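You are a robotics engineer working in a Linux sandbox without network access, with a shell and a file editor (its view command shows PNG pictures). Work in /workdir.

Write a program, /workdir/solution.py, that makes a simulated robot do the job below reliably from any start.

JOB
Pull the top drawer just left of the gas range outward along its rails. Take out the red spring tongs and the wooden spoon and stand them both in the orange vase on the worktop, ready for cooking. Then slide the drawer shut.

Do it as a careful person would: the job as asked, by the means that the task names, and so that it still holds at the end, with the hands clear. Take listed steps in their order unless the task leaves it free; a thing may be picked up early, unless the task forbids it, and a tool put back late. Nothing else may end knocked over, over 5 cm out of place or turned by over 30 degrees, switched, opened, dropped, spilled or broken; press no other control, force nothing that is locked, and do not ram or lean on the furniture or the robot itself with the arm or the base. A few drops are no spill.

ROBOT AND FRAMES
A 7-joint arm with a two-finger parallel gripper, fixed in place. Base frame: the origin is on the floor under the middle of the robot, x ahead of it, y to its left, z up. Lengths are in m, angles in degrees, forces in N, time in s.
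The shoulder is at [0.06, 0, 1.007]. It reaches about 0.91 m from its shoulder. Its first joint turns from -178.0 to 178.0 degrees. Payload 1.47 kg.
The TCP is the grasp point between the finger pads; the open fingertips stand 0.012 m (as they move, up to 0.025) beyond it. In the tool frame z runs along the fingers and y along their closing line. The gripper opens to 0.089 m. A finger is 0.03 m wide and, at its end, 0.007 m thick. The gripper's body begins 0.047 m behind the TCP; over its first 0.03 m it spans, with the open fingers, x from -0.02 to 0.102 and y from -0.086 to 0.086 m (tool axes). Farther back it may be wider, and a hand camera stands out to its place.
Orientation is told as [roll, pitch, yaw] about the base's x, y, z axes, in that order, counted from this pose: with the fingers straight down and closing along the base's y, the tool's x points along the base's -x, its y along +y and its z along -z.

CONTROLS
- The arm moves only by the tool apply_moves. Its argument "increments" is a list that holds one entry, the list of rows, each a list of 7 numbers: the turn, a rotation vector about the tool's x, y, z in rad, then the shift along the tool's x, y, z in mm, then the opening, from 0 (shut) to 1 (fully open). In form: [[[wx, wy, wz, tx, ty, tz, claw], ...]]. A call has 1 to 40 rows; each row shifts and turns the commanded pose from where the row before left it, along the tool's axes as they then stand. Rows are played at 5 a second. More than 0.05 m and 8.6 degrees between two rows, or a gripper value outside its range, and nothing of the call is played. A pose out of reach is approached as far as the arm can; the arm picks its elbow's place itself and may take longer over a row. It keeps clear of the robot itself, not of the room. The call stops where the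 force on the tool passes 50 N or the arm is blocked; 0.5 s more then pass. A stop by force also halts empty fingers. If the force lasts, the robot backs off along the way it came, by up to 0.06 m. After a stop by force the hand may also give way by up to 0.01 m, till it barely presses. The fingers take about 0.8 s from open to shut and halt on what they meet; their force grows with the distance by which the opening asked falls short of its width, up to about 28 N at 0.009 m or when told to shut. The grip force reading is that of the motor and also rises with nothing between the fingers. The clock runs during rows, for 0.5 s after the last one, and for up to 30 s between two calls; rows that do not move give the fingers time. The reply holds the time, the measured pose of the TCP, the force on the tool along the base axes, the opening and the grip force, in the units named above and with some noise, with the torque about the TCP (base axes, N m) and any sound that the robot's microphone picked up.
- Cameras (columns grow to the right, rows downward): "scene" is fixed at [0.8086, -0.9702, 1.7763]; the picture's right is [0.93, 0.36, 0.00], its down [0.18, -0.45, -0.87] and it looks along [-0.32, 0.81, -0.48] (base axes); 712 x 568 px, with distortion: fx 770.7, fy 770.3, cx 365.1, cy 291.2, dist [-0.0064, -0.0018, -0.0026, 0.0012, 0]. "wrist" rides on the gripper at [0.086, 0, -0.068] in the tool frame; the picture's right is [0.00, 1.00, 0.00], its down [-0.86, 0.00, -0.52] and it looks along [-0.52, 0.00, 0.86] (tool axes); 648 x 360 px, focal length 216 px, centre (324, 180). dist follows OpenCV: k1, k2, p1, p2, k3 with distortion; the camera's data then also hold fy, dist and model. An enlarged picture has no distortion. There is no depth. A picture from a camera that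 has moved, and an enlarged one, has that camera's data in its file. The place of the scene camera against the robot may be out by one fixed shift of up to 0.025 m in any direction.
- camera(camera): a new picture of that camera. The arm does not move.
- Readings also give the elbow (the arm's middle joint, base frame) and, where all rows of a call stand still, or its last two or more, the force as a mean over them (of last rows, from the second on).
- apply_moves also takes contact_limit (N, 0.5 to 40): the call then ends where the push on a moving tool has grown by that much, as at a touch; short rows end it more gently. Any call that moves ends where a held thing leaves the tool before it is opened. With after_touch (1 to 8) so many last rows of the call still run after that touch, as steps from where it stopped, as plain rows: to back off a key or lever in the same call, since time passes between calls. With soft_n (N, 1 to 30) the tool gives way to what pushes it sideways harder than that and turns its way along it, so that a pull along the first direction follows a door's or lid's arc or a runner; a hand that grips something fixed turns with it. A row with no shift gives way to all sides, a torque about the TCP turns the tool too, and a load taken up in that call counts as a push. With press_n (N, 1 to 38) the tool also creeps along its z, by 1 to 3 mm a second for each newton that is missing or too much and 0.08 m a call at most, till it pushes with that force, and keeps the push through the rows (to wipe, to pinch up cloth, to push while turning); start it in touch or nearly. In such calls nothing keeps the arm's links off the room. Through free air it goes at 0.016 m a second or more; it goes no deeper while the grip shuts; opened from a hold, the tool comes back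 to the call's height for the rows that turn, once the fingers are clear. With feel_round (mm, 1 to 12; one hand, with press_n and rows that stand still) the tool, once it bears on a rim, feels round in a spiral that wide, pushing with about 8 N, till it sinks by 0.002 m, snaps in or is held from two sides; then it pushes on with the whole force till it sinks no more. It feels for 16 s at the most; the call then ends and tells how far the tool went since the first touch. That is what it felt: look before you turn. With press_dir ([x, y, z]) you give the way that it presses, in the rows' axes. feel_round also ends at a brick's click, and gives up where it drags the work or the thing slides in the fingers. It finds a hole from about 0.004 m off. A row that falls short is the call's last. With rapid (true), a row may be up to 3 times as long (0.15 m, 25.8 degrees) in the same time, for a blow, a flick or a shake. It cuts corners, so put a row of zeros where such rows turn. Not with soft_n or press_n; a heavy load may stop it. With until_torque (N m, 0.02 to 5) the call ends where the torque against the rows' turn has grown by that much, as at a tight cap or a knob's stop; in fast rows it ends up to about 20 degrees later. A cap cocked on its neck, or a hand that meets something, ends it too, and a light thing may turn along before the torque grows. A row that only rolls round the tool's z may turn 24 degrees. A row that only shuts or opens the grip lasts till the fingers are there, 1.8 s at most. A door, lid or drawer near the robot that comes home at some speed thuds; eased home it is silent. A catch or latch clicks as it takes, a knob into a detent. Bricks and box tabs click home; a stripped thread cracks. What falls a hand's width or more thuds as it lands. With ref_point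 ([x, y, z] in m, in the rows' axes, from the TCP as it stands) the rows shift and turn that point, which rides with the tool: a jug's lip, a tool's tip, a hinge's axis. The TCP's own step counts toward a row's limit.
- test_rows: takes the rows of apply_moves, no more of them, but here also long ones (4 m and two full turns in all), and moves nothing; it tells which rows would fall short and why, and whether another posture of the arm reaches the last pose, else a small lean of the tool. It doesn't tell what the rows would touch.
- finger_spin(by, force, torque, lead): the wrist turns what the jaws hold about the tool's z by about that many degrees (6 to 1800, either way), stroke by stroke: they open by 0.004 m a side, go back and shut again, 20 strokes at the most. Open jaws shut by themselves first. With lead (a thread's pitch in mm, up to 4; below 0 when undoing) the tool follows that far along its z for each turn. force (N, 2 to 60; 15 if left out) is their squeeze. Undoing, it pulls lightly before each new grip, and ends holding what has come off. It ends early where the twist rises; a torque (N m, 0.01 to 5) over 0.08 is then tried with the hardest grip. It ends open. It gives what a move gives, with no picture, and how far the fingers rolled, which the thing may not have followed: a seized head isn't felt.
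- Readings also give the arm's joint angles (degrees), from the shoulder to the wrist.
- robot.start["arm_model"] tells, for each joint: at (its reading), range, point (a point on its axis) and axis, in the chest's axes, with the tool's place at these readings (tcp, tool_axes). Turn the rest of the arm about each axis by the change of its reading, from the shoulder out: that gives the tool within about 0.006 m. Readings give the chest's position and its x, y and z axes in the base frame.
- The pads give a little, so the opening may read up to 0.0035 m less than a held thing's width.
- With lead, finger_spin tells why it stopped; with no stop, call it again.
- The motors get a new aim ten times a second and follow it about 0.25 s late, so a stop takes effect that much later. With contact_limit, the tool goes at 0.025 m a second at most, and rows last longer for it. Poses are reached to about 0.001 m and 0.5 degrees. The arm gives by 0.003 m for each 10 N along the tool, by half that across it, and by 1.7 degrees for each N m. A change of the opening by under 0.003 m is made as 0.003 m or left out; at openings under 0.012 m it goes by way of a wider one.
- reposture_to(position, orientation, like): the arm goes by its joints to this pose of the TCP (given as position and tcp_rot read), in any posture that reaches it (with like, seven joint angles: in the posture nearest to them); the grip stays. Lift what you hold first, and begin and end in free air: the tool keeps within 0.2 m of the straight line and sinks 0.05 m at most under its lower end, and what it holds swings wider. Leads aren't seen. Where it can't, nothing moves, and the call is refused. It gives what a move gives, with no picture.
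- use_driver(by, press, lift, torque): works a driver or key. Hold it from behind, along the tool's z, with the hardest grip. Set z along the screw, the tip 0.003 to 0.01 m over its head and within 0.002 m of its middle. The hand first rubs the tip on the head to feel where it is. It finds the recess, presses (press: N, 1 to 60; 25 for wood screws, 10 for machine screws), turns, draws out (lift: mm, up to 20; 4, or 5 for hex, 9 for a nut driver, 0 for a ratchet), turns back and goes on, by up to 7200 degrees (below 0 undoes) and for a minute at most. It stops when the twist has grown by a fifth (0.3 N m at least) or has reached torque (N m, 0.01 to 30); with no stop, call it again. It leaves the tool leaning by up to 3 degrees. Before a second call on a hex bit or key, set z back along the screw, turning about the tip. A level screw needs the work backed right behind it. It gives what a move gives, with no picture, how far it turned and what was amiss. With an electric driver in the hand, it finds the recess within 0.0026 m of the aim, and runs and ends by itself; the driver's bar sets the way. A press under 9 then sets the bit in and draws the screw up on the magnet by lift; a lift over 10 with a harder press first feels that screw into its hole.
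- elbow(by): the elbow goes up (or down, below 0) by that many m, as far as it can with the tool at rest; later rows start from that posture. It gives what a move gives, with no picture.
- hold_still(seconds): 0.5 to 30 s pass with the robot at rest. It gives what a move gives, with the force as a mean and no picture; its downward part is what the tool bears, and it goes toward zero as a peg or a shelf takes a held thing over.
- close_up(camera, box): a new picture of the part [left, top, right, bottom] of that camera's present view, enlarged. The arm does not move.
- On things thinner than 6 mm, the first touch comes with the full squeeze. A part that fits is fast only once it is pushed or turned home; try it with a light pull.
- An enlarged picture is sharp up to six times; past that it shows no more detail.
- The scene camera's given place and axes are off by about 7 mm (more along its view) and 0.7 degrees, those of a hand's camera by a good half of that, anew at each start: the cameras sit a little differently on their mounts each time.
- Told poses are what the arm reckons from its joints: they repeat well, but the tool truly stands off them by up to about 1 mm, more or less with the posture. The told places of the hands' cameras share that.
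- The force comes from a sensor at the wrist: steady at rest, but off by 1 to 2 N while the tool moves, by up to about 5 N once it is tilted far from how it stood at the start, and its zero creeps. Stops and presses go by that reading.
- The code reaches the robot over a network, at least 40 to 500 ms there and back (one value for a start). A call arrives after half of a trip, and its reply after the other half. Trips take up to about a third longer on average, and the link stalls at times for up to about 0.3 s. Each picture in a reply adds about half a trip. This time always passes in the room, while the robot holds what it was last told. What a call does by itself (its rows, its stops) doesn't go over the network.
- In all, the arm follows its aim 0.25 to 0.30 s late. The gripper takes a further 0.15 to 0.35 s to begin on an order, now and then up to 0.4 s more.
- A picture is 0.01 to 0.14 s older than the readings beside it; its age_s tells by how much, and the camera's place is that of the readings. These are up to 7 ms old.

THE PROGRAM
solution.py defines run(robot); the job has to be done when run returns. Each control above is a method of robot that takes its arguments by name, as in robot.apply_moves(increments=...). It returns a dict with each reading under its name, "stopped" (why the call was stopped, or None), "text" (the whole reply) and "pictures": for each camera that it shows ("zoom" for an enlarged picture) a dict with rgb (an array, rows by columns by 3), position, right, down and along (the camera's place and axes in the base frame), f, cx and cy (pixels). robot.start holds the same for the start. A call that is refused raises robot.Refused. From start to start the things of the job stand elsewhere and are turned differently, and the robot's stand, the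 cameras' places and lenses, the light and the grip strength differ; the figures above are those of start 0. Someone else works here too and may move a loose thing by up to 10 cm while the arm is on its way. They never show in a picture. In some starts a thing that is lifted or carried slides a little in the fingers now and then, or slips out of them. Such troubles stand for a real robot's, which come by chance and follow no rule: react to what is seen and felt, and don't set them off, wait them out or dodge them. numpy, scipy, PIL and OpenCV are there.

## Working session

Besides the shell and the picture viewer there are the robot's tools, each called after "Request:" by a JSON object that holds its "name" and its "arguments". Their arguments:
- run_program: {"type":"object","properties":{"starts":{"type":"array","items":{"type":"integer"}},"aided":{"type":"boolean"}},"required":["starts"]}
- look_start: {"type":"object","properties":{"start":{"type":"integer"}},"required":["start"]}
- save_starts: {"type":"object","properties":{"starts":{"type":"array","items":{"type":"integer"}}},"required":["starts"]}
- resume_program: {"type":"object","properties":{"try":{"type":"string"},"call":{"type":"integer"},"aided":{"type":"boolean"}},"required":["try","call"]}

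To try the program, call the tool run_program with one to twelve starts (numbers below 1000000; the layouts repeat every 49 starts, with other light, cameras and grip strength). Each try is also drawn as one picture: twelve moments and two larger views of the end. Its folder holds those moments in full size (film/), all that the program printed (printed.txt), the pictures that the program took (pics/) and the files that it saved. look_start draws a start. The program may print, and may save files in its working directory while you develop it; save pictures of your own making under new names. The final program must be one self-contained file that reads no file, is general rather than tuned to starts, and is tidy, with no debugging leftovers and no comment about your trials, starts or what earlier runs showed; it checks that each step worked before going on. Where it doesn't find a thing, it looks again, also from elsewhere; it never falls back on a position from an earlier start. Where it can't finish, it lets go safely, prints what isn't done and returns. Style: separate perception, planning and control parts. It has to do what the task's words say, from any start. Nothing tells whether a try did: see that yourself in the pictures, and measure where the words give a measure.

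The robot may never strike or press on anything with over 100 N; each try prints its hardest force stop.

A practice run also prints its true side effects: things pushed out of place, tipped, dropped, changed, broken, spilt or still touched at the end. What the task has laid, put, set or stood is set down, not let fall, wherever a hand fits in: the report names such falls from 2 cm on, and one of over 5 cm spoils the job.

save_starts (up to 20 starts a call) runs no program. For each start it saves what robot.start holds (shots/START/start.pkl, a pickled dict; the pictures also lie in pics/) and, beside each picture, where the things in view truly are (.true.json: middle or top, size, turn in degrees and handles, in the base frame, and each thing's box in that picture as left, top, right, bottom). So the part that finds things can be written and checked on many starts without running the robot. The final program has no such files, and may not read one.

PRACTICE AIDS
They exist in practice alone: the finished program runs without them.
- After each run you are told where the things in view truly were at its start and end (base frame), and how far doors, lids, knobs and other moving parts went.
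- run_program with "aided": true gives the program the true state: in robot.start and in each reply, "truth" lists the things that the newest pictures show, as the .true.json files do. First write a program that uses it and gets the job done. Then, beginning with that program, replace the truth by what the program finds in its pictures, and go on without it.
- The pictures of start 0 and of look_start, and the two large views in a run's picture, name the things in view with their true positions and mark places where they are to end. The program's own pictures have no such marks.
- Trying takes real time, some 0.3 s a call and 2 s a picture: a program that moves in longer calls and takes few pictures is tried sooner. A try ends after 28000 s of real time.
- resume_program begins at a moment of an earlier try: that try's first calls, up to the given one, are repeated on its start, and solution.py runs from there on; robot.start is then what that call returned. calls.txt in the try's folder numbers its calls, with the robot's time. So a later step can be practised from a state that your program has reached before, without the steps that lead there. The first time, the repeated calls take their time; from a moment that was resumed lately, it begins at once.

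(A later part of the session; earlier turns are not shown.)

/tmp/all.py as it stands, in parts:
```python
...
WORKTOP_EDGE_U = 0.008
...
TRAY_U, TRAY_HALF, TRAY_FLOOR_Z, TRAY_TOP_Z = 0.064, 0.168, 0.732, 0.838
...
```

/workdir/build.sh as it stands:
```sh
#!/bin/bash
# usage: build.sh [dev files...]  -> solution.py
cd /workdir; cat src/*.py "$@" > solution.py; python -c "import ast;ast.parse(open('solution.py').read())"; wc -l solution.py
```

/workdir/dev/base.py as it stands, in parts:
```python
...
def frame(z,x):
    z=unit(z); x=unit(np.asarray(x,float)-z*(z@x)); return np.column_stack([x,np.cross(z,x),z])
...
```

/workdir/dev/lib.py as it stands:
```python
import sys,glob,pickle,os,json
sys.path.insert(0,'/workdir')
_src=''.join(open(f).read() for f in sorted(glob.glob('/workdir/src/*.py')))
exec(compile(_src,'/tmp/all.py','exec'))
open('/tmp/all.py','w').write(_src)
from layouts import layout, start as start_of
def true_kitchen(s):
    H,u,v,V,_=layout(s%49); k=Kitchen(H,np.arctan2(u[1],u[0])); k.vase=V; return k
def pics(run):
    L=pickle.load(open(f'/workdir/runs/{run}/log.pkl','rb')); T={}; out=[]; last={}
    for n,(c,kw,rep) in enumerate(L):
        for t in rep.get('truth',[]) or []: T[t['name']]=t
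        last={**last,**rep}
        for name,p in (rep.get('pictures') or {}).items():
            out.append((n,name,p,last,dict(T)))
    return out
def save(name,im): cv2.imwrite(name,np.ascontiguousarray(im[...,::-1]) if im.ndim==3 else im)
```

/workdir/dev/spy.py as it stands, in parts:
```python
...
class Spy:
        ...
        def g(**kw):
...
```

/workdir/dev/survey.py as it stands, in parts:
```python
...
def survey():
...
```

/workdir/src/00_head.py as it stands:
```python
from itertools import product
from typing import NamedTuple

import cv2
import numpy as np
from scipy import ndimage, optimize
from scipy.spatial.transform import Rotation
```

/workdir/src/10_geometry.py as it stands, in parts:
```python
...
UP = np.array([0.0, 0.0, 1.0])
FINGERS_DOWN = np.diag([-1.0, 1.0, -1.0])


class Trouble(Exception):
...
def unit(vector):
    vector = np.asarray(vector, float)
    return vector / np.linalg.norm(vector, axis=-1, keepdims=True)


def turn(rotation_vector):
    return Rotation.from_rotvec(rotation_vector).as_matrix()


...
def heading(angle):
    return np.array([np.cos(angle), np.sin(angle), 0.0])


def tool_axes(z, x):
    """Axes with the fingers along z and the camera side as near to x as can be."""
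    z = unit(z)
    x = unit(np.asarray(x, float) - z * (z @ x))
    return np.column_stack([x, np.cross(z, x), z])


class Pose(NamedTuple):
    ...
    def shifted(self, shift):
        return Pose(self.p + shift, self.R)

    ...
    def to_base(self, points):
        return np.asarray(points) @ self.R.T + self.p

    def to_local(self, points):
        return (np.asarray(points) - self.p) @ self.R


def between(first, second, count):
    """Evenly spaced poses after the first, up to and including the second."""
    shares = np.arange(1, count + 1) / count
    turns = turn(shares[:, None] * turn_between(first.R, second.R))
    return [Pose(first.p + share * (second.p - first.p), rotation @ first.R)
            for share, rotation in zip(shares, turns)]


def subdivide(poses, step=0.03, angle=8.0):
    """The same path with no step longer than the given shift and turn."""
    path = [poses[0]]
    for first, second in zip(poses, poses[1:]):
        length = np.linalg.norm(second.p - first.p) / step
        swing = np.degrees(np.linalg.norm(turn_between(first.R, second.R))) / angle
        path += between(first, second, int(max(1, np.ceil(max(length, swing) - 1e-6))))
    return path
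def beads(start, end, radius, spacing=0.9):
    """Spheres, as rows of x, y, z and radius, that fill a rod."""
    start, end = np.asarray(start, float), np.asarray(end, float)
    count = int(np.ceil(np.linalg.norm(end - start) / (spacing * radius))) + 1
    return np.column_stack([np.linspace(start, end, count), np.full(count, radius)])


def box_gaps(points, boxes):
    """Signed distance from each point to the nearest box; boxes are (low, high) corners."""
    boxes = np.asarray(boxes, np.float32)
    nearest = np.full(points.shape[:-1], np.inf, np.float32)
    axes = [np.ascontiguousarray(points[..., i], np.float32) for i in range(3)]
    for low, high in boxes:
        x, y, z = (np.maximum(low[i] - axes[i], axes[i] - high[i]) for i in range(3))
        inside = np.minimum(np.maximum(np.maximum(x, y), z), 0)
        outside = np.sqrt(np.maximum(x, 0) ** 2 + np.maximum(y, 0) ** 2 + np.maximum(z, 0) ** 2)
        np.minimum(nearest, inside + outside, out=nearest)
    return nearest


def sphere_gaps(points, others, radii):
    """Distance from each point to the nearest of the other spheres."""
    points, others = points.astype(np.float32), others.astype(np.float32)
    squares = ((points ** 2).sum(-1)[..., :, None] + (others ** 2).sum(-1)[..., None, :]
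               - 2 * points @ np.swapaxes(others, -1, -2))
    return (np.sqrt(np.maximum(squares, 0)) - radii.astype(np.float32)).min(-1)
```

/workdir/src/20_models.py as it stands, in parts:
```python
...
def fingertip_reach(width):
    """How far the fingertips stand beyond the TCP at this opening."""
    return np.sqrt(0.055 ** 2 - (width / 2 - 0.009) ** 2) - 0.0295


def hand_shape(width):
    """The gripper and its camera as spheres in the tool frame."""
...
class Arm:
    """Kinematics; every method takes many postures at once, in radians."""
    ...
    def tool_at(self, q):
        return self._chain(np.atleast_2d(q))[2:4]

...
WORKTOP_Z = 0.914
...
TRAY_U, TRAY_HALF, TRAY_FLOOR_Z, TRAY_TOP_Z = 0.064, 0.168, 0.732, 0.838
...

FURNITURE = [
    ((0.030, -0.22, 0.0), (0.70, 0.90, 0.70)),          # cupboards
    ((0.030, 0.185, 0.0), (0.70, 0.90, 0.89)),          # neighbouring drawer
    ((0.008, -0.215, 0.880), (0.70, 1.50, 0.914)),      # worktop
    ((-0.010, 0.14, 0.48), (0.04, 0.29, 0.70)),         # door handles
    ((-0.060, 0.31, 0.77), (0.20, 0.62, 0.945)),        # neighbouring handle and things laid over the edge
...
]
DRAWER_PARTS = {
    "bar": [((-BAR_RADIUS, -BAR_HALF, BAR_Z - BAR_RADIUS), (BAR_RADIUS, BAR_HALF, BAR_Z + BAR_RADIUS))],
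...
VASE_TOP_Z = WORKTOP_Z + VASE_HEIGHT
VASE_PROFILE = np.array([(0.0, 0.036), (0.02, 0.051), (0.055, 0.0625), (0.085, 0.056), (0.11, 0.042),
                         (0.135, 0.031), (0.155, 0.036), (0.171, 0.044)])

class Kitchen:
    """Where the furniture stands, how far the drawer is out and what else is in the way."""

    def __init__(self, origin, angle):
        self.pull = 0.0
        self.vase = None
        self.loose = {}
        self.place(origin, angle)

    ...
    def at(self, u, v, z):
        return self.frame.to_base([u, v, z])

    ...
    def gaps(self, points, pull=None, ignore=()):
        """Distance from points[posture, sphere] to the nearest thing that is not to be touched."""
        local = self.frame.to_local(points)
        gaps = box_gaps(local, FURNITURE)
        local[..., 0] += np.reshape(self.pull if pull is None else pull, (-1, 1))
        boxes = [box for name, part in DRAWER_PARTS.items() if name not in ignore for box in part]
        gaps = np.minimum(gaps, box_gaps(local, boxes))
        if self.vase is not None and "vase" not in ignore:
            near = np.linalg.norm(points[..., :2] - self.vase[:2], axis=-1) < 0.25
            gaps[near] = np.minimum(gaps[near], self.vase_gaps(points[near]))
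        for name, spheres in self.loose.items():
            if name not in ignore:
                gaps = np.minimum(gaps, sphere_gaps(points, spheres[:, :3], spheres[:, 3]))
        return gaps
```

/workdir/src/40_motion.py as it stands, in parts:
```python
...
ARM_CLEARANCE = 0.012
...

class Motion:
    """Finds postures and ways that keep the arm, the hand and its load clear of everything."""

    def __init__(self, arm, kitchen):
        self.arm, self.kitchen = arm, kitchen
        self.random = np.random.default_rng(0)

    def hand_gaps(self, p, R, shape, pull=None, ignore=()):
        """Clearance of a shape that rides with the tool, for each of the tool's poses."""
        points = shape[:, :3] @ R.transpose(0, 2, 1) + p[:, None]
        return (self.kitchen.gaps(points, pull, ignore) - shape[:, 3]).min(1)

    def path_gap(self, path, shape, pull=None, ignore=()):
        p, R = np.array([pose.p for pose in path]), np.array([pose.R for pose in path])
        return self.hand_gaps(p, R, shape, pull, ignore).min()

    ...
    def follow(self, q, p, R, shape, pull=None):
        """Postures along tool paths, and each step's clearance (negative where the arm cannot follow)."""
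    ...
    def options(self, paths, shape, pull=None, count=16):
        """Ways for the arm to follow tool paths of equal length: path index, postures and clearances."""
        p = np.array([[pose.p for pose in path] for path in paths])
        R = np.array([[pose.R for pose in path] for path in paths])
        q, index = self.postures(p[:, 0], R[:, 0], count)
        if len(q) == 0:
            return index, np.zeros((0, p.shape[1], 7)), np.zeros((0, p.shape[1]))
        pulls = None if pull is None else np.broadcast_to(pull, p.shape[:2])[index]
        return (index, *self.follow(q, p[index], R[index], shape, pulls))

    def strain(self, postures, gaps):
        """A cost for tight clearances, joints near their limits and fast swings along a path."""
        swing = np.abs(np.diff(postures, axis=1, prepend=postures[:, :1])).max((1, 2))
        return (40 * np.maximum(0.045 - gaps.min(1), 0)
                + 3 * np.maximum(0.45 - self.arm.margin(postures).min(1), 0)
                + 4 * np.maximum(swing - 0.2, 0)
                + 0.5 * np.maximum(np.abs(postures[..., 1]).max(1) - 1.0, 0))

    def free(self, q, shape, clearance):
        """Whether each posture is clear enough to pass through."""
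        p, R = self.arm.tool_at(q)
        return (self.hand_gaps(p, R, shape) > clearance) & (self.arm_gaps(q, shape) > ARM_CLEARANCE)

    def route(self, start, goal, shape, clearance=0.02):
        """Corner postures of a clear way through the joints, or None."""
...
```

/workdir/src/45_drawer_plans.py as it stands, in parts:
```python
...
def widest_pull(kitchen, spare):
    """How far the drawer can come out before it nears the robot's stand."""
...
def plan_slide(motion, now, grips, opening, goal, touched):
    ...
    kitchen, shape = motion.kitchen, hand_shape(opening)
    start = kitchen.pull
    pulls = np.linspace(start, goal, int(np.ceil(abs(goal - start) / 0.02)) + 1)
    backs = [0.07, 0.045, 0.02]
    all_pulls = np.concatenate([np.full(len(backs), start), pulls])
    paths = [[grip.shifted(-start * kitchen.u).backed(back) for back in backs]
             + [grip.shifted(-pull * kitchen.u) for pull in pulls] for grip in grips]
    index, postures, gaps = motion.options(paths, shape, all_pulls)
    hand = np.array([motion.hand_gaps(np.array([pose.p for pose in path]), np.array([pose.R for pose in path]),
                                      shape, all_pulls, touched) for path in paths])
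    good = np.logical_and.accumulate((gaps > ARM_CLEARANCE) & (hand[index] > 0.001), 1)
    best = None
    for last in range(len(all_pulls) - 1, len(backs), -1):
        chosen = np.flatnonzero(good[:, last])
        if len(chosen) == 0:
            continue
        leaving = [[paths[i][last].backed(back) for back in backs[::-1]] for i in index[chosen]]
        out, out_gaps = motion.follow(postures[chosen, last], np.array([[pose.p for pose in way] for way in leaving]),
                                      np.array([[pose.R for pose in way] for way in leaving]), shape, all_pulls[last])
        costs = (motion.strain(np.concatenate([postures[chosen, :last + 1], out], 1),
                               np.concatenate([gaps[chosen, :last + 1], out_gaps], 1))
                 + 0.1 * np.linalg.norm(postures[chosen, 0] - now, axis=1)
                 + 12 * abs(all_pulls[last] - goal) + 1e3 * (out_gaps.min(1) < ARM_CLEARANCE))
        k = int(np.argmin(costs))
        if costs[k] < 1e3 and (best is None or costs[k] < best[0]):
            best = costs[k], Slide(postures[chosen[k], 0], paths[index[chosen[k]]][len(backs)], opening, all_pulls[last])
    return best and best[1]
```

View /tmp/v/a.png

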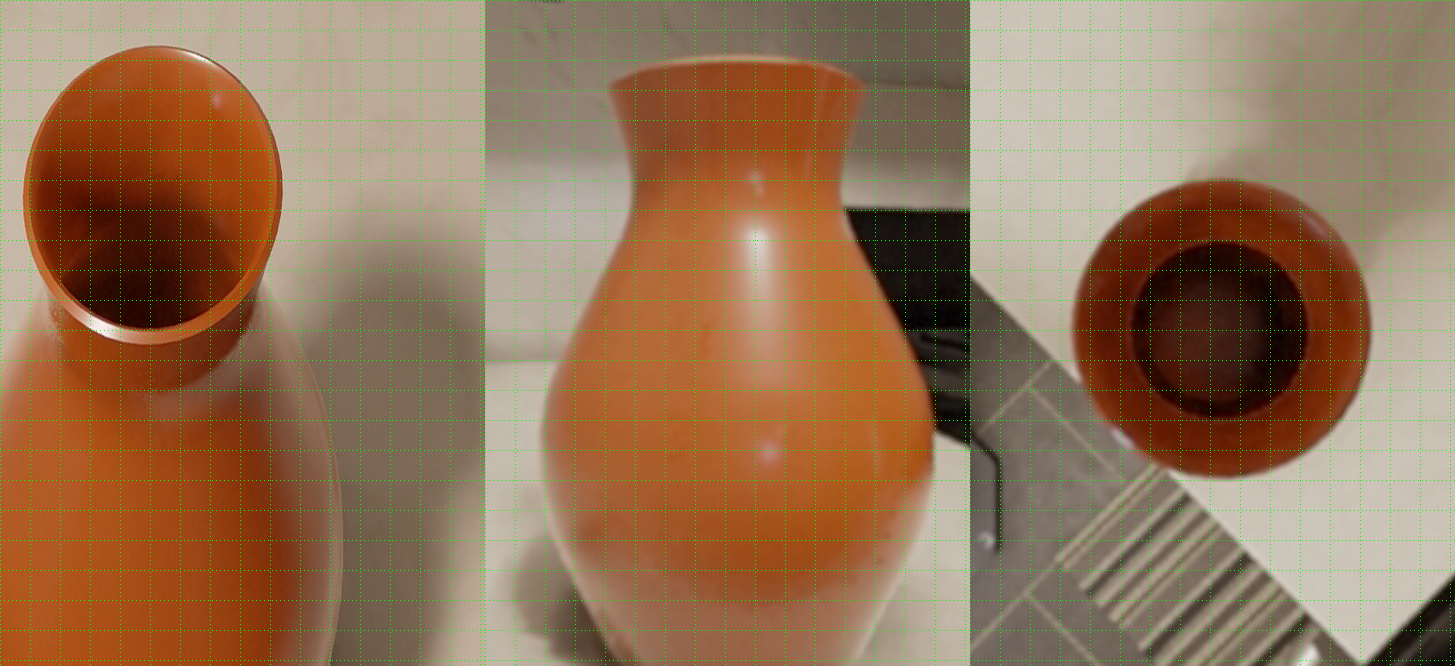

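```bash
cd /workdir
python - <<'EOF'
s=open('src/10_geometry.py').read()
s=s.replace('''    def to_local(self, points):
        return (np.asarray(points) - self.p) @ self.R
''','''    def to_local(self, points):
        return (np.asarray(points) - self.p) @ self.R

    def carry(self, pose):
        """A pose that is told in this frame, told in the base frame."""
        return Pose(self.to_base(pose.p), self.R @ pose.R)

    def inverse(self):
        return Pose(-self.p @ self.R, self.R.T)

    def place(self, spheres):
        return np.column_stack([self.to_base(spheres[:, :3]), spheres[:, 3]])


def stacked(poses):
    """The positions and the axes of a list of poses, or of a list of such lists, as two arrays."""
    parts = poses if isinstance(poses[0], Pose) else [stacked(path) for path in poses]
    return np.array([part[0] for part in parts]), np.array([part[1] for part in parts])
''')
old=s[s.index('def box_gaps'):s.index('def sphere_gaps')]
new='''def box_gaps(points, boxes):
    """Signed distance from each point to the nearest box, up to FAR; boxes are (low, high) corners."""
    nearest = np.full(points.shape[:-1], FAR, np.float32)
    axes = [np.ascontiguousarray(points[..., i], np.float32) for i in range(3)]
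    least, most = np.array([(axis.min() - FAR, axis.max() + FAR) for axis in axes]).T
    for low, high in np.asarray(boxes, np.float32):
        if (low > most).any() or (high < least).any():
            continue
        x, y, z = (np.maximum(low[i] - axes[i], axes[i] - high[i]) for i in range(3))
        inside = np.minimum(np.maximum(np.maximum(x, y), z), 0)
        outside = np.sqrt(np.maximum(x, 0) ** 2 + np.maximum(y, 0) ** 2 + np.maximum(z, 0) ** 2)
        np.minimum(nearest, inside + outside, out=nearest)
    return nearest


'''
s=s.replace(old,new).replace("FINGERS_DOWN = np.diag([-1.0, 1.0, -1.0])\n","FINGERS_DOWN = np.diag([-1.0, 1.0, -1.0])\nFAR = 0.12\n")
open('src/10_geometry.py','w').write(s)

s=open('src/20_models.py').read()
old=s[s.index('FURNITURE = ['):s.index('DRAWER_PARTS = {')]
new='''FURNITURE = {
    "cupboards": ((0.030, -0.22, 0.0), (0.70, 0.90, 0.70)),
    "neighbouring drawer": ((0.030, 0.185, 0.0), (0.70, 0.90, 0.89)),
    "worktop": ((0.008, -0.215, 0.880), (0.70, 1.50, 0.914)),
    "door handles": ((-0.010, 0.14, 0.48), (0.04, 0.29, 0.70)),
    "gloves over the edge": ((-0.060, 0.31, 0.77), (0.20, 0.62, 0.945)),
    "side run of cupboards": ((-1.60, 0.80, 0.0), (0.70, 1.50, 0.96)),
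    "range": ((-0.020, -1.00, 0.0), (0.70, -0.215, 0.955)),
    "oven handle": ((-0.095, -1.00, 0.72), (0.0, -0.225, 0.82)),
    "burner knobs": ((-0.060, -1.00, 0.82), (0.0, -0.28, 0.91)),
    "back guard": ((0.540, -1.00, 0.9), (0.70, -0.215, 1.22)),
    "wall": ((0.650, -1.00, 0.9), (0.90, 1.50, 2.4)),
    "kettle": ((0.440, 0.40, 0.9), (0.66, 0.70, 1.21)),
    "wall cupboards": ((0.333, -0.22, 1.370), (0.70, 1.50, 2.4)),
    "wall cupboard handles": ((0.295, 0.18, 1.40), (0.34, 0.70, 1.65)),
    "hood": ((0.110, -1.00, 1.455), (0.70, -0.20, 2.4)),
}
'''
s=s.replace(old,new)
old=s[s.index('VASE_PROFILE = '):s.index('class Kitchen')]
new='''VASE_PROFILE = np.array([(0.0, 0.037), (0.02, 0.050), (0.04, 0.059), (0.06, 0.0625), (0.08, 0.058), (0.10, 0.0485),
                         (0.12, 0.039), (0.138, 0.034), (0.155, 0.037), (0.171, 0.042)])
VASE_NECK_Z, VASE_FLOOR_Z = WORKTOP_Z + 0.138, WORKTOP_Z + 0.005


class Kind(NamedTuple):
    """A utensil, told from its thin end: x runs toward its head and z is up as it lies."""
    name: str
    length: float
    rest: float
    balance: float
    shape: np.ndarray


def tongs_spread(x):
    """How far each arm of the open tongs stands from their middle."""
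    return 0.0035 + 0.108 * x


def tongs_shape():
    parts = [[[0.008, 0, 0, 0.008], [0.0225, 0, 0, 0.011]]]
    for side, (first, last, half) in product((-1, 1), ((0.04, 0.228, 0.006), (0.238, 0.276, 0.011))):
        parts += [beads((first, side * tongs_spread(first), z), (last, side * tongs_spread(last), z), 0.004, 4.0)
                  for z in (-half, half)]
    return np.vstack(parts)


SPOON = Kind("wooden spoon", 0.299, 0.007, 0.18, np.vstack(
    [beads((0.006, 0, 0), (0.22, 0, 0), 0.006, 2.0)]
    + [[0.257 + 0.034 * np.cos(angle), 0.016 * np.sin(angle), 0.001, 0.008] for angle in np.arange(12) * np.pi / 6]))
TONGS = Kind("tongs", 0.281, 0.015, 0.13, tongs_shape())
TURNER = Kind("turner", 0.327, 0.010, 0.15, np.vstack(
    [beads((0.01, 0, 0), (0.115, 0, 0), 0.010, 1.5), beads((0.125, 0, 0.002), (0.23, 0, 0.002), 0.006, 2.5)]
    + [beads((0.24, y, -0.002), (0.32, y, -0.002), 0.008, 2.5) for y in (-0.03, -0.01, 0.01, 0.03)]))


class Thing(NamedTuple):
    """A utensil that lies on the drawer's floor or on the worktop."""
    kind: Kind
    pose: Pose

    @classmethod
    def lying(cls, kind, middle, angle, level):
        axes = turn(angle * UP)
        return cls(kind, Pose(np.array([middle[0], middle[1], level + kind.rest]) - kind.length / 2 * axes[:, 0], axes))

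    @property
    def level(self):
        return self.pose.p[2] - self.kind.rest

    @property
    def support(self):
        return "worktop" if self.level > TRAY_TOP_Z else "floor"

    @property
    def ends(self):
        return self.pose.to_base([(0, 0, 0), (self.kind.length, 0, 0)])

    @property
    def spheres(self):
        return self.pose.place(self.kind.shape)


'''
s=s.replace(old,new)
s=s.replace("gaps = box_gaps(local, FURNITURE)","gaps = box_gaps(local, [box for name, box in FURNITURE.items() if name not in ignore])")
s=s.replace('''                gaps = np.minimum(gaps, sphere_gaps(points, spheres[:, :3], spheres[:, 3]))
''','''                near = ((points > spheres[:, :3].min(0) - 0.07) & (points < spheres[:, :3].max(0) + 0.07)).all(-1)
                gaps[near] = np.minimum(gaps[near], sphere_gaps(points[near], spheres[:, :3], spheres[:, 3]))
''').replace("self.vase[:2], axis=-1) < 0.25","self.vase[:2], axis=-1) < 0.17")
open('src/20_models.py','w').write(s)

s=open('src/40_motion.py').read()
s=s.replace('''        p, R = np.array([pose.p for pose in path]), np.array([pose.R for pose in path])
        return self.hand_gaps(p, R, shape, pull, ignore).min()''','''        return self.hand_gaps(*stacked(path), shape, pull, ignore).min()''')
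s=s.replace('''        p = np.array([[pose.p for pose in path] for path in paths])
        R = np.array([[pose.R for pose in path] for path in paths])
''','''        p, R = stacked(paths)
''')
s=s.replace('''    def free(self, q''','''    def visits(self, ways_in, ways_out, shape_in, shape_out, costs, count):
        """The cheapest ways for the arm to come in along a path and leave along its partner."""
        index, postures, gaps = self.options(ways_in, shape_in, count=count)
        good = gaps.min(1, initial=1) > ARM_CLEARANCE
        if not good.any():
            return []
        index, postures, gaps = index[good], postures[good], gaps[good]
        p, R = stacked(ways_out)
        leaving, leaving_gaps = self.follow(postures[:, -1], p[index], R[index], shape_out)
        total = np.asarray(costs)[index] + self.strain(np.concatenate([postures, leaving], 1),
                                                       np.concatenate([gaps, leaving_gaps], 1))
        return [Visit(postures[k, 0], ways_in[index[k]], ways_out[index[k]], leaving[k, -1], total[k])
                for k in np.argsort(total) if leaving_gaps[k].min() > ARM_CLEARANCE]

    def free(self, q''')
s=s.replace('''class Motion:''','''class Visit(NamedTuple):
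    """The tool's way from free air to a place and away again, with the postures at both ends."""
    first: np.ndarray
    way_in: list
    way_out: list
    last: np.ndarray
    cost: float


class Motion:''')
open('src/40_motion.py','w').write(s)
s=open('src/45_drawer_plans.py').read()
s=s.replace('''motion.hand_gaps(np.array([pose.p for pose in path]), np.array([pose.R for pose in path]),
                                      shape, all_pulls, touched)''','''motion.hand_gaps(*stacked(path), shape, all_pulls, touched)''')
s=s.replace('''np.array([[pose.p for pose in way] for way in leaving]),
                                      np.array([[pose.R for pose in way] for way in leaving]), shape''','''*stacked(leaving), shape''')
open('src/45_drawer_plans.py','w').write(s)
EOF
cat > src/47_utensil_plans.py <<'EOF'
# ======================================================================
# Planning: the utensils
# ======================================================================

FINGERTIP_GAP = 0.002
STANDING_GRIP = 0.19


class Grip(NamedTuple):
    """The tool's pose in a lying utensil's frame, and the utensil's pose in the tool's frame once it is held."""
    tool: Pose
    held: Pose
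    opening: float
    width: float
    cost: float

    def loaded_shape(self, kind):
        return np.vstack([hand_shape(self.width), self.held.place(kind.shape)])


class Move(NamedTuple):
    """Taking a utensil up and putting it down; if it is not laid, it is stood in the vase."""
    grip: Grip
    pick: Visit
    carry: list
    put: Visit
    laid: Thing


def holds(kind, place):
    """Where across a utensil the jaws can close at this place: offset, opening, width and cost."""
    if kind is SPOON:
        return [(0.0, 0.030, 0.012, 0.0)] if place < 0.21 else []
    spread = tongs_spread(place)
    both = [(0.0, 2 * spread + 0.026, 0.018, 0.0)]
    return both + [(side * spread, 0.024, 0.004, 0.6) for side in (-1, 1) if spread > 0.022]


def utensil_grips(kind, places, rolls=(0, -12, 12, -24, 24)):
    """Grips from above: tilted along the utensil, rolled about it, and with the camera on either side."""
    grips = []
    for place, tilt, side, roll in product(places, np.radians(np.arange(-60, 61, 15)), (-1, 1), np.radians(rolls)):
        square = tool_axes([-np.sin(tilt), 0, -np.cos(tilt)], [side, 0, 0])
        axes = turn([roll, 0, 0]) @ square
        for offset, opening, width, cost in holds(kind, place):
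            corners = np.array([(x, y * (span / 2 + 0.007), fingertip_reach(span))
                                for x in (-0.015, 0.015) for y in (-1, 1) for span in (opening, width)]) @ axes.T
            height = max(FINGERTIP_GAP - kind.rest - corners[:, 2].min(), 0.003)
            depth = height / -axes[2, 2]
            bite = (fingertip_reach(width) - depth) * np.cos(tilt) + 0.015 * abs(np.sin(tilt))
            if bite > 0.0025:
                contact = np.array([place, offset, 0])
                cost += 1.2 * tilt ** 2 + 4 * abs(roll) + 6 * abs(place - kind.balance) + 150 * max(0.0045 - bite, 0)
                grips.append(Grip(Pose(contact - depth * axes[:, 2], axes),
                                  Pose(contact - depth * square[:, 2], square).inverse(), opening, width, cost))
    return sorted(grips, key=lambda grip: grip.cost)


def way_up(motion, thing, tool, shape, loaded):
    """A clear way from a grip on a lying utensil into free air, with its cost, or None.

    The tool rises a little, may then draw forward or aside and raise the near end, and climbs out.
    """
    kitchen = motion.kitchen
    ends = thing.ends
    far_end = ends[np.argmax(ends @ kitchen.u)]
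    inward = -np.sign(kitchen.frame.to_local(tool.p)[1]) * kitchen.v
    choices = np.array(list(product((0.035, 0.016), (0, 0.03, 0.06, 0.09, 0.12, 0.16), (0, 0.025),
                                    np.radians((0, 18, 36) if loaded else (0,)), (0, 0.45, 1.0))))
    plainness = choices @ [-10, 3, 8, 1.0, 0.3] + 0.35
    rising, drawing, climbing = (np.clip((np.arange(13) - first) / count, 0, 1)[:, None]
                                 for first, count in ((0, 2), (2, 4), (6, 6)))
    top = WORKTOP_Z + (0.06 if loaded else 0.0)
    ignore = (thing.kind.name, thing.support)
    start_gap = min(motion.path_gap([tool], shape, ignore=ignore), 0.008)
    best = None
    for batch in np.array_split(np.argsort(plainness), len(choices) // 12):
        if best and best[1] < plainness[batch[0]]:
            break
        rise, forward, aside, pitch, slant = choices[batch].T[..., None, None]
        turns = turn((drawing * pitch * kitchen.v).reshape(-1, 3)).reshape(len(batch), -1, 3, 3)
        climb = np.maximum(top - thing.level - rise, 0.06) * (1 if loaded else 0.7)
        p = (far_end + turns @ (tool.p - far_end) + rising * rise * UP
             + drawing * (aside * inward - forward * kitchen.u) + climbing * climb * (UP - slant * kitchen.u))
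        R = turns @ tool.R
        gaps = motion.hand_gaps(p.reshape(-1, 3), R.reshape(-1, 3, 3), shape, ignore=ignore).reshape(len(batch), -1)
        needs = np.minimum(start_gap - 0.002 + 0.0015 * np.maximum(np.arange(13) - 3, 0), 0.007)
        needs[-1] = 0.02
        costs = plainness[batch] + 80 * np.maximum(0.02 - gaps[:, 4:].min(1), 0) + 1e3 * (gaps < needs).any(1)
        k = int(np.argmin(costs))
        if costs[k] < (best[1] if best else 1e3):
            best = [Pose(*pose) for pose in zip(p[k], R[k])], costs[k]
    return best


def grip_gap(motion, thing, grip):
    """Clearance of the open hand at a grip, or a negative number if it cannot get there."""
    kitchen, shape = motion.kitchen, hand_shape(grip.opening)
    points = thing.pose.carry(grip.tool).to_base(shape[:, :3])
    lowest = (points[:, 2] - shape[:, 3]).min() - thing.level
    own = (sphere_gaps(points, thing.spheres[:, :3], thing.spheres[:, 3]) - shape[:, 3]).min()
    if lowest < 0 or own < 0.002 or (points[shape[:, 2] < -0.03, 2] < thing.level + 0.03).any():
        return -1.0
    return (kitchen.gaps(points[None], ignore=(thing.kind.name, thing.support)) - shape[:, 3]).min()


def ground_visits(motion, thing, grip, taking):
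    """Ways to take a lying utensil up, or to lay it down, with this grip."""
    gap = grip_gap(motion, thing, grip)
    if gap < 0.003:
        return []
    tool, empty, loaded = thing.pose.carry(grip.tool), hand_shape(grip.opening), grip.loaded_shape(thing.kind)
    empty_way = way_up(motion, thing, tool, empty, False)
    loaded_way = empty_way and way_up(motion, thing, tool, loaded, True)
    if not loaded_way:
        return []
    cost = 120 * max(0.012 - gap, 0) + empty_way[1] + loaded_way[1]
    if taking:
        return motion.visits([empty_way[0][::-1]], [loaded_way[0]], empty, loaded, [cost], 24)
    return motion.visits([loaded_way[0][::-1]], [empty_way[0]], loaded, empty, [cost], 24)


def standing_way(vase, facing, entry_lean, neck_offset, foot_offset):
    """A utensil's poses from beside the vase's mouth, thin end first through its neck, to its floor."""
    neck = np.array([vase[0], vase[1], VASE_NECK_Z]) + neck_offset
    foot = np.array([vase[0], vase[1], VASE_FLOOR_Z]) + foot_offset
    entry, final = unit(UP + entry_lean), unit(neck - foot)

    def along(axis, reach):
        back = unit(axis * (axis @ facing) - facing)
        return Pose(neck + reach * axis, np.column_stack([axis, np.cross(back, axis), back]))

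    hover = along(entry, (VASE_TOP_Z + 0.025 - VASE_NECK_Z) / entry[2])
    way = [hover.shifted(-back * facing) for back in (0.09, 0.06, 0.03)] + [hover, along(entry, 0.025), along(entry, -0.01)]
    return way + [along(unit(entry + share * (final - entry)), -0.01 - share * (np.linalg.norm(neck - foot) - 0.01))
                  for share in (0.25, 0.5, 0.75, 1.0)]


HOVER_STEP = 3


def vase_visits(motion, kind, grip):
    """Ways to stand a held utensil in the vase, beside what stands there already."""
    kitchen = motion.kitchen
    hand, opened, loaded = hand_shape(grip.width), hand_shape(grip.opening), grip.loaded_shape(kind)
    outward = unit((kitchen.vase - motion.arm.shoulder) * [1, 1, 0])
    tool = grip.held.inverse()
    ways_in, ways_out, costs = [], [], []
    for swing, lean in product(np.radians(np.arange(-100, 101, 20)), (0.0, 0.25, 0.5)):
        facing = turn(swing * UP) @ outward
        if kitchen.leaning is None:
            offsets = 0.008 * facing, -0.010 * facing
        else:
            aside = np.cross(UP, kitchen.leaning)
            offsets = -0.013 * kitchen.leaning, -0.019 * kitchen.leaning + 0.015 * np.sign(-aside @ facing + 1e-6) * aside
        way = [pose.carry(tool) for pose in
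               standing_way(kitchen.vase, facing, -lean * unit(outward + kitchen.u), *offsets)]
        away = [way[-1].shifted(back * unit(0.3 * UP - facing)) for back in (0.0, 0.025, 0.05, 0.08, 0.11)]
        gap = min(motion.path_gap(way, hand), motion.path_gap(away, opened),
                  motion.path_gap(way, loaded, ignore=("vase", "worktop", *kitchen.loose)) - 0.01,
                  motion.path_gap(way[:HOVER_STEP + 1], loaded) + 0.002)
        if gap > 0.003:
            ways_in.append(way)
            ways_out.append(away)
            costs.append(100 * max(0.012 - gap, 0) + 1.5 * lean + 0.3 * swing ** 2)
    return motion.visits(ways_in, ways_out, loaded, opened, costs, 6) if ways_in else []


def exposure(motion, way, kind, grip):
    """How far a carried utensil travels where neither the drawer nor the worktop would catch it."""
    kitchen = motion.kitchen
    q = np.concatenate([np.linspace(first, second, 8) for first, second in zip(way, way[1:])])
    p, R = motion.arm.tool_at(q)
    u, v, z = kitchen.frame.to_local(p + R @ grip.held.to_base([kind.balance, 0, 0])).T
    caught = (u > 0.1 - kitchen.pull) & (v > -0.16) & (v < np.where(u > 0.03, 0.3, 0.16)) & (z < 1.35)
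    return (np.linalg.norm(np.diff([u, v, z]), axis=0) * ~caught[1:]).sum()


def best_move(motion, now, kind, choices, laid=None):
    """The cheapest of (grip, picks, puts) between which a clear way exists, or None."""
    pairs = [(grip.cost + pick.cost + put.cost + 0.6 * np.linalg.norm(pick.last - put.first)
              + 0.1 * np.linalg.norm(pick.first - now), grip, pick, put)
             for grip, picks, puts in choices for pick in picks[:12] for put in puts[:40]]
    best = None
    for cost, grip, pick, put in sorted(pairs, key=lambda pair: pair[0])[:10]:
        if best and best[0] < cost:
            break
        carry = motion.route(pick.last, put.first, grip.loaded_shape(kind))
        if carry:
            detour = np.linalg.norm(np.diff(carry, axis=0), axis=1).sum() - np.linalg.norm(pick.last - put.first)
            cost += 0.6 * detour + 4 * exposure(motion, carry, kind, grip)
            if not best or cost < best[0]:
                best = cost, Move(grip, pick, carry, put, laid)
    return best


class UtensilPlanner:
    """Plans how one utensil gets into the vase: at once, or after it is laid where it can be gripped better."""

    def __init__(self, motion, kind):
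        self.motion, self.kind = motion, kind
        places = (0.19, 0.20) if kind is SPOON else (0.195, 0.215, 0.25)
        self.standing_grips = utensil_grips(kind, places)
        self.laying_grips = utensil_grips(kind, np.arange(0.025, 0.26, 0.025))
        self.stands = {}

    def _stands(self, grip):
        key = tuple(np.round([*grip.held.p, *grip.held.R[:, 0]], 2))
        if key not in self.stands:
            self.stands[key] = vase_visits(self.motion, self.kind, grip)
        return self.stands[key]

    def _choices(self, thing, grips, puts_for, enough):
        choices = []
        for grip in grips:
            picks = ground_visits(self.motion, thing, grip, True)
            puts = picks and puts_for(grip)
            if puts:
                choices.append((grip, picks, puts))
                if len(choices) == enough:
                    break
        return choices

    def direct(self, now, thing):
        return best_move(self.motion, now, self.kind, self._choices(thing, self.standing_grips, self._stands, 10))
EOF
sed -i 's/        self.loose = {}/        self.leaning = None\n        self.loose = {}/' src/20_models.py
cat > dev/cases.py <<'EOF'
exec(open('/workdir/dev/lib.py').read())
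import time
SUR={int(k):v for k,v in json.load(open('/workdir/dev/survey.json')).items()}
def case(s):
    k=true_kitchen(s); st=start_of(s%49); arm=Arm(st); m=Motion(arm,k); k.pull=min(.39,widest_pull(k,.006))
    d=SUR.get(s)
    if not d or 'tongs' not in d:
        keys=[x for x in sorted(SUR) if 'tongs' in SUR[x]]; d=SUR[keys[s%len(keys)]]
    T={}
    for kind in (TONGS,SPOON,TURNER):
        u,v,yaw=d[kind.name]; a=k.angle+np.radians(yaw); c=k.at(u-k.pull,v,0)
        if kind is TONGS: c=c-.014*heading(a+np.pi/2)-.0065*heading(a)
        T[kind.name]=Thing.lying(kind,c,a,TRAY_FLOOR_Z); k.loose[kind.name]=T[kind.name].spheres
    return k,m,T,np.radians(st['joint angles']),d
def gdesc(g):
    c=g.tool.p+g.tool.R[:,2]*g.tool.p[2]/-g.tool.R[2,2]
    return 'L%.3f y%+.2f tilt%+.0f cam%+d roll%+.0f'%(c[0],c[1],np.degrees(np.arcsin(-g.tool.R[0,2])),np.sign(g.tool.R[0,0]),np.degrees(np.arctan2(g.tool.R[1,2],-g.tool.R[2,2])))
EOF
cat > /tmp/r.py <<'EOF'
exec(open('/workdir/dev/cases.py').read())
for s in map(int,sys.argv[1:]):
    k,m,T,q,d=case(s)
    for kind in (TONGS,SPOON):
        t0=time.time(); P=UtensilPlanner(m,kind); r=P.direct(q,T[kind.name])
        print(s,kind.name[:5],'pull%.2f'%k.pull,d[kind.name],'%.0fs'%(time.time()-t0),r and ('cost%.1f '%r[0]+gdesc(r[1].grip)+' pick%.1f put%.1f n%d'%(r[1].pick.cost,r[1].put.cost,len(r[1].carry))),flush=True)
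        del k.loose[kind.name]
        k.leaning=unit((k.vase-m.arm.shoulder)*[1,1,0])
EOF
export OMP_NUM_THREADS=1; (python /tmp/r.py 0 1 3 4 14 17 18 > /tmp/o1 2>&1 &  python /tmp/r.py 20 24 25 26 34 41 44 45 > /tmp/o2 2>&1; wait); cat /tmp/o1 /tmp/o2
```

```text
0 tongs pull0.37 [0.331, -0.111, 183] 2s cost3.7 L0.215 y-0.03 tilt+15 cam-1 roll+0 pick0.7 put0.5 n2
0 woode pull0.37 [0.262, -0.02, 0] 1s cost3.3 L0.200 y+0.00 tilt-15 cam-1 roll+0 pick0.7 put0.5 n2
1 tongs pull0.39 [0.332, -0.12, 187] 2s cost3.5 L0.215 y-0.03 tilt+15 cam-1 roll+0 pick0.9 put0.0 n2
1 woode pull0.39 [0.23, 0.02, 0] 3s cost2.4 L0.200 y+0.00 tilt-15 cam+1 roll+0 pick0.3 put0.2 n3
3 tongs pull0.39 [0.368, -0.101, 190] 2s cost4.2 L0.250 y-0.03 tilt-0 cam-1 roll+0 pick0.8 put0.0 n2
3 woode pull0.39 [0.311, 0.01, 175] 2s cost2.3 L0.200 y+0.00 tilt-0 cam-1 roll+0 pick0.4 put0.1 n2
4 tongs pull0.35 [0.242, -0.074, 0] 6s cost6.2 L0.215 y+0.03 tilt-15 cam-1 roll-24 pick0.9 put0.8 n2
4 woode pull0.35 [0.236, 0.021, 0] 1s cost4.4 L0.200 y+0.00 tilt-15 cam-1 roll+0 pick2.0 put0.2 n2
14 tongs pull0.25 [0.301, -0.085, 172] 3s cost7.3 L0.215 y+0.00 tilt+30 cam+1 roll+0 pick3.5 put0.4 n2
14 woode pull0.25 [0.289, 0.02, 0] 0s None
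17 tongs pull0.28 [0.247, -0.152, 176] 3s cost7.1 L0.250 y-0.03 tilt-15 cam+1 roll+12 pick1.8 put1.2 n2
17 woode pull0.28 [0.252, 0.003, 191] 1s cost3.8 L0.200 y+0.00 tilt-0 cam+1 roll+0 pick1.4 put0.7 n2
18 tongs pull0.25 [0.278, -0.087, 179] 2s cost6.5 L0.215 y+0.03 tilt+15 cam+1 roll+0 pick3.1 put0.7 n2
18 woode pull0.25 [0.262, -0.021, 0] 0s None
20 tongs pull0.27 [0.291, -0.118, 1] 0s None
20 woode pull0.27 [0.232, -0.026, 186] 1s cost6.0 L0.200 y+0.00 tilt-0 cam+1 roll+0 pick2.8 put0.7 n2
24 tongs pull0.30 [0.35, -0.095, 163] 9s cost5.6 L0.250 y+0.00 tilt+15 cam+1 roll+0 pick1.8 put0.6 n2
24 woode pull0.30 [0.279, 0.026, 3] 0s None
25 tongs pull0.30 [0.269, -0.109, 0] 1s None
25 woode pull0.30 [0.263, -0.013, 0] 0s None
26 tongs pull0.25 [0.293, -0.074, 13] 0s None
26 woode pull0.25 [0.351, 0.02, 0] 0s None
34 tongs pull0.30 [0.264, -0.122, 8] 1s None
34 woode pull0.30 [0.336, 0.021, 0] 0s None
41 tongs pull0.25 [0.236, -0.118, 177] 3s cost7.2 L0.250 y-0.03 tilt-0 cam-1 roll+0 pick3.2 put0.5 n2
41 woode pull0.25 [0.262, -0.02, 0] 0s None
44 tongs pull0.20 [0.247, -0.143, 167] 0s None
44 woode pull0.20 [0.258, 0.01, 1] 0s None
45 tongs pull0.39 [0.376, -0.058, 2] 0s None
45 woode pull0.39 [0.245, 0.021, 0] 2s cost3.3 L0.200 y+0.00 tilt-0 cam-1 roll+0 pick0.7 put0.4 n2
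```

```bash
cd /workdir && python - <<'EOF'
s=open('src/47_utensil_plans.py').read()
old=s[s.index('    def _choices(self'):]
new='''    def _picks(self, thing, grips):
        """The grips that can take the utensil as it lies, each with its ways to do so."""
        for grip in grips:
            picks = ground_visits(self.motion, thing, grip, True)
            if picks:
                yield grip, picks

    def _standing_choices(self, thing, enough, grips):
        choices = ((grip, picks, self._stands(grip)) for grip, picks in self._picks(thing, grips))
        return list(islice((choice for choice in choices if choice[2]), enough))

    def direct(self, now, thing):
        """The cost and the move that stand the utensil in the vase, or None."""
        return best_move(self.motion, now, self.kind, self._standing_choices(thing, 10, self.standing_grips))

    def relay(self, now, thing):
        """The cost and the move that lay the utensil where it can be gripped for the vase, or None."""
        takes = list(islice(self._picks(thing, self.laying_grips), 8))
        if not takes:
            return None
        plain = [grip for grip in self.standing_grips if abs(grip.tool.R[1, 2]) < 1e-6]
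        rated = []
        for cost, laid in resting_places(self.motion, thing):
            costs = [grip.cost + picks[0].cost + stands[0].cost
                     for grip, picks, stands in self._standing_choices(laid, 2, plain[:14])]
            if costs:
                rated.append((cost + min(costs), laid))
                if len(rated) == 12:
                    break
        moves = []
        for cost, laid in sorted(rated, key=lambda pair: pair[0]):
            choices = [(grip, picks, ground_visits(self.motion, laid, grip, False)) for grip, picks in takes]
            move = best_move(self.motion, now, self.kind, choices, laid)
            if move:
                moves.append((cost + move[0], move[1]))
                if len(moves) == 4:
                    break
        return min(moves, key=lambda move: move[0], default=None)
'''
s=s.replace(old,new)
s=s.replace('''class UtensilPlanner:''','''def resting_places(motion, thing):
    """Free places to lay a utensil, at the drawer's front or on the worktop, the handiest first."""
    kitchen, kind = motion.kitchen, thing.kind
    along = thing.pose.R[:, 0]
    places = []
    if thing.support == "floor":
        straight = kitchen.angle + np.pi * (along @ kitchen.u < 0)
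        across = kitchen.frame.to_local(thing.ends.mean(0))[1]
        for v in np.arange(-0.10, 0.101, 0.02):
            middle = kitchen.at(TRAY_U + 0.025 + kind.length / 2 - kitchen.pull, v, 0)
            if np.linalg.norm((middle - thing.ends.mean(0))[:2]) > 0.03:
                places.append((10 * abs(v - across), Thing.lying(kind, middle, straight, TRAY_FLOOR_Z)))
    for u, v, angle in product((0.06, 0.11, 0.18, 0.25), (-0.12, -0.04, 0.04, 0.12, 0.2), np.arange(12) * np.pi / 6):
        laid = Thing.lying(kind, kitchen.at(u, v, 0), kitchen.angle + angle, WORKTOP_Z)
        if (kitchen.frame.to_local(laid.spheres[:, :3])[:, 0] > WORKTOP_EDGE_U + 0.015).all():
            reach = np.linalg.norm(laid.ends.mean(0) - motion.arm.shoulder)
            places.append((1 + 8 * max(reach - 0.5, 0) + 0.4 * (1 - along @ laid.pose.R[:, 0]), laid))
    free = []
    for cost, laid in places:
        spheres = laid.spheres
        gap = (kitchen.gaps(spheres[None, :, :3], ignore=(kind.name, laid.support)) - spheres[:, 3]).min()
        if gap > (0.012 if laid.support == "floor" else 0.025):
            free.append((cost + 25 * max(0.05 - gap, 0), laid))
    return sorted(free, key=lambda place: place[0])


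class UtensilPlanner:''')
open('src/47_utensil_plans.py','w').write(s)
s=open('src/00_head.py').read().replace("import product","import islice, product"); open('src/00_head.py','w').write(s)
EOF
cat > /tmp/r.py <<'EOF'
exec(open('/workdir/dev/cases.py').read())
for s in map(int,sys.argv[1:]):
    k,m,T,q,d=case(s)
    for kind in (TONGS,SPOON):
        t0=time.time(); P=UtensilPlanner(m,kind); th=T[kind.name]; r=P.direct(q,th); msg=''
        if not r:
            r=P.relay(q,th)
            if r:
                th=r[1].laid; k.loose[kind.name]=th.spheres
                msg='RELAY %.1f '%r[0]+gdesc(r[1].grip)+' -> %s %s yaw%.0f | '%(th.support[0],np.round(k.frame.to_local(th.ends.mean(0))[:2],2),np.degrees(np.arctan2(th.pose.R[:,0]@k.v,th.pose.R[:,0]@k.u)))
                r=P.direct(r[1].put.last,th)
        if msg or not r or r[0]>7: print(s,kind.name[:5],'pull%.2f'%k.pull,'%.0fs'%(time.time()-t0),msg,r and ('%.1f '%r[0]+gdesc(r[1].grip)),flush=True)
        del k.loose[kind.name]
        k.leaning=unit((k.vase-m.arm.shoulder)*[1,1,0])
EOF
export OMP_NUM_THREADS=1; (python /tmp/r.py $(seq 0 2 48) > /tmp/o1 2>&1 &  python /tmp/r.py $(seq 1 2 48) > /tmp/o2 2>&1; wait); sort -n /tmp/o1 /tmp/o2
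```

```text
11 woode pull0.39 6s RELAY 4.2 L0.150 y+0.00 tilt-15 cam-1 roll+0 -> f [-0.15  0.02] yaw0 |  2.2 L0.200 y+0.00 tilt-15 cam-1 roll+0
12 woode pull0.39 7s RELAY 3.7 L0.150 y+0.00 tilt-15 cam-1 roll+0 -> f [-0.15  0.02] yaw0 |  2.2 L0.200 y+0.00 tilt-15 cam-1 roll+0
13 tongs pull0.15 1s  None
13 woode pull0.15 0s  None
14 tongs pull0.25 3s  7.3 L0.215 y+0.00 tilt+30 cam+1 roll+0
14 woode pull0.25 4s RELAY 8.3 L0.075 y+0.00 tilt-15 cam-1 roll+0 -> w [ 0.18 -0.04] yaw-0 |  2.7 L0.200 y+0.00 tilt-15 cam+1 roll+0
15 tongs pull0.39 9s RELAY 3.4 L0.150 y+0.00 tilt-30 cam-1 roll+0 -> f [-0.16 -0.06] yaw0 |  2.2 L0.195 y+0.00 tilt-0 cam-1 roll+0
17 tongs pull0.28 3s  7.1 L0.250 y-0.03 tilt-15 cam+1 roll+12
18 woode pull0.25 5s RELAY 6.2 L0.100 y+0.00 tilt-15 cam-1 roll+0 -> w [ 0.11 -0.04] yaw-60 |  1.4 L0.200 y+0.00 tilt-0 cam-1 roll+0
20 tongs pull0.27 1s  None
21 woode pull0.37 12s RELAY 3.7 L0.125 y+0.00 tilt-15 cam+1 roll+0 -> f [-0.13  0.02] yaw0 |  3.2 L0.200 y+0.00 tilt-0 cam-1 roll+0
24 woode pull0.30 6s RELAY 6.8 L0.100 y+0.00 tilt-15 cam-1 roll+0 -> w [0.11 0.04] yaw60 |  2.0 L0.200 y+0.00 tilt-15 cam-1 roll+0
25 tongs pull0.30 16s RELAY 12.4 L0.050 y+0.00 tilt-15 cam+1 roll-24 -> w [0.18 0.2 ] yaw-30 |  3.0 L0.215 y-0.03 tilt-15 cam+1 roll+0
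25 woode pull0.30 10s RELAY 6.9 L0.075 y+0.00 tilt-15 cam+1 roll+0 -> w [0.18 0.2 ] yaw-30 |  1.9 L0.200 y+0.00 tilt-15 cam+1 roll+0
26 tongs pull0.25 6s RELAY 10.6 L0.025 y+0.00 tilt-15 cam+1 roll-24 -> w [ 0.11 -0.04] yaw60 |  2.6 L0.215 y+0.00 tilt-0 cam+1 roll+0
26 woode pull0.25 0s  None
27 woode pull0.39 5s RELAY 4.5 L0.150 y+0.00 tilt-15 cam-1 roll+0 -> f [-0.15  0.02] yaw-0 |  2.7 L0.200 y+0.00 tilt-15 cam-1 roll+0
28 woode pull0.39 7s RELAY 4.5 L0.100 y+0.00 tilt-0 cam+1 roll+0 -> f [-0.15  0.02] yaw0 |  2.4 L0.200 y+0.00 tilt-15 cam+1 roll+0
31 tongs pull0.39 6s RELAY 4.1 L0.150 y+0.00 tilt-30 cam-1 roll+0 -> f [-0.16 -0.06] yaw0 |  3.0 L0.215 y+0.00 tilt-0 cam-1 roll+0
33 woode pull0.35 6s RELAY 4.7 L0.150 y+0.00 tilt-0 cam-1 roll+0 -> w [ 0.11 -0.04] yaw-60 |  1.7 L0.200 y+0.00 tilt-0 cam-1 roll+0
34 tongs pull0.30 7s RELAY 10.3 L0.175 y+0.02 tilt-30 cam-1 roll-24 -> w [ 0.11 -0.04] yaw60 |  3.2 L0.195 y+0.00 tilt-0 cam+1 roll+0
34 woode pull0.30 7s RELAY 7.7 L0.050 y+0.00 tilt-30 cam-1 roll+0 -> w [ 0.11 -0.04] yaw-60 |  1.3 L0.200 y+0.00 tilt-15 cam-1 roll+0
36 tongs pull0.39 10s RELAY 4.0 L0.050 y+0.00 tilt-0 cam+1 roll+0 -> f [-0.16 -0.06] yaw0 |  2.0 L0.215 y+0.00 tilt-0 cam-1 roll+0
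36 woode pull0.39 6s RELAY 4.7 L0.100 y+0.00 tilt-15 cam+1 roll+0 -> f [-0.15  0.02] yaw0 |  2.6 L0.200 y+0.00 tilt-15 cam+1 roll+0
37 woode pull0.25 4s RELAY 6.1 L0.075 y+0.00 tilt-15 cam-1 roll+0 -> w [ 0.11 -0.04] yaw-60 |  1.4 L0.200 y+0.00 tilt-0 cam-1 roll+0
41 tongs pull0.25 3s  7.2 L0.250 y-0.03 tilt-0 cam-1 roll+0
41 woode pull0.25 5s RELAY 7.5 L0.100 y+0.00 tilt-15 cam-1 roll+0 -> w [ 0.11 -0.04] yaw-60 |  2.0 L0.200 y+0.00 tilt-0 cam-1 roll+0
43 tongs pull0.30 13s RELAY 8.9 L0.050 y+0.00 tilt-0 cam+1 roll-24 -> w [ 0.11 -0.04] yaw60 |  2.4 L0.215 y+0.00 tilt-15 cam+1 roll+0
43 woode pull0.30 8s RELAY 7.2 L0.050 y+0.00 tilt-15 cam-1 roll+0 -> w [ 0.11 -0.04] yaw-60 |  1.3 L0.200 y+0.00 tilt-15 cam-1 roll+0
44 tongs pull0.20 1s  None
44 woode pull0.20 0s  None
45 tongs pull0.39 7s RELAY 5.5 L0.050 y+0.00 tilt+15 cam+1 roll+0 -> f [-0.16 -0.06] yaw0 |  3.5 L0.195 y+0.00 tilt-0 cam-1 roll+0
46 woode pull0.30 16s RELAY 7.8 L0.075 y+0.00 tilt-0 cam+1 roll+0 -> w [0.18 0.12] yaw-30 |  2.0 L0.200 y+0.00 tilt-15 cam+1 roll+0
47 tongs pull0.39 16s RELAY 3.7 L0.125 y+0.00 tilt-15 cam-1 roll+0 -> f [-0.16 -0.06] yaw0 |  1.8 L0.195 y+0.00 tilt-0 cam-1 roll+0
```

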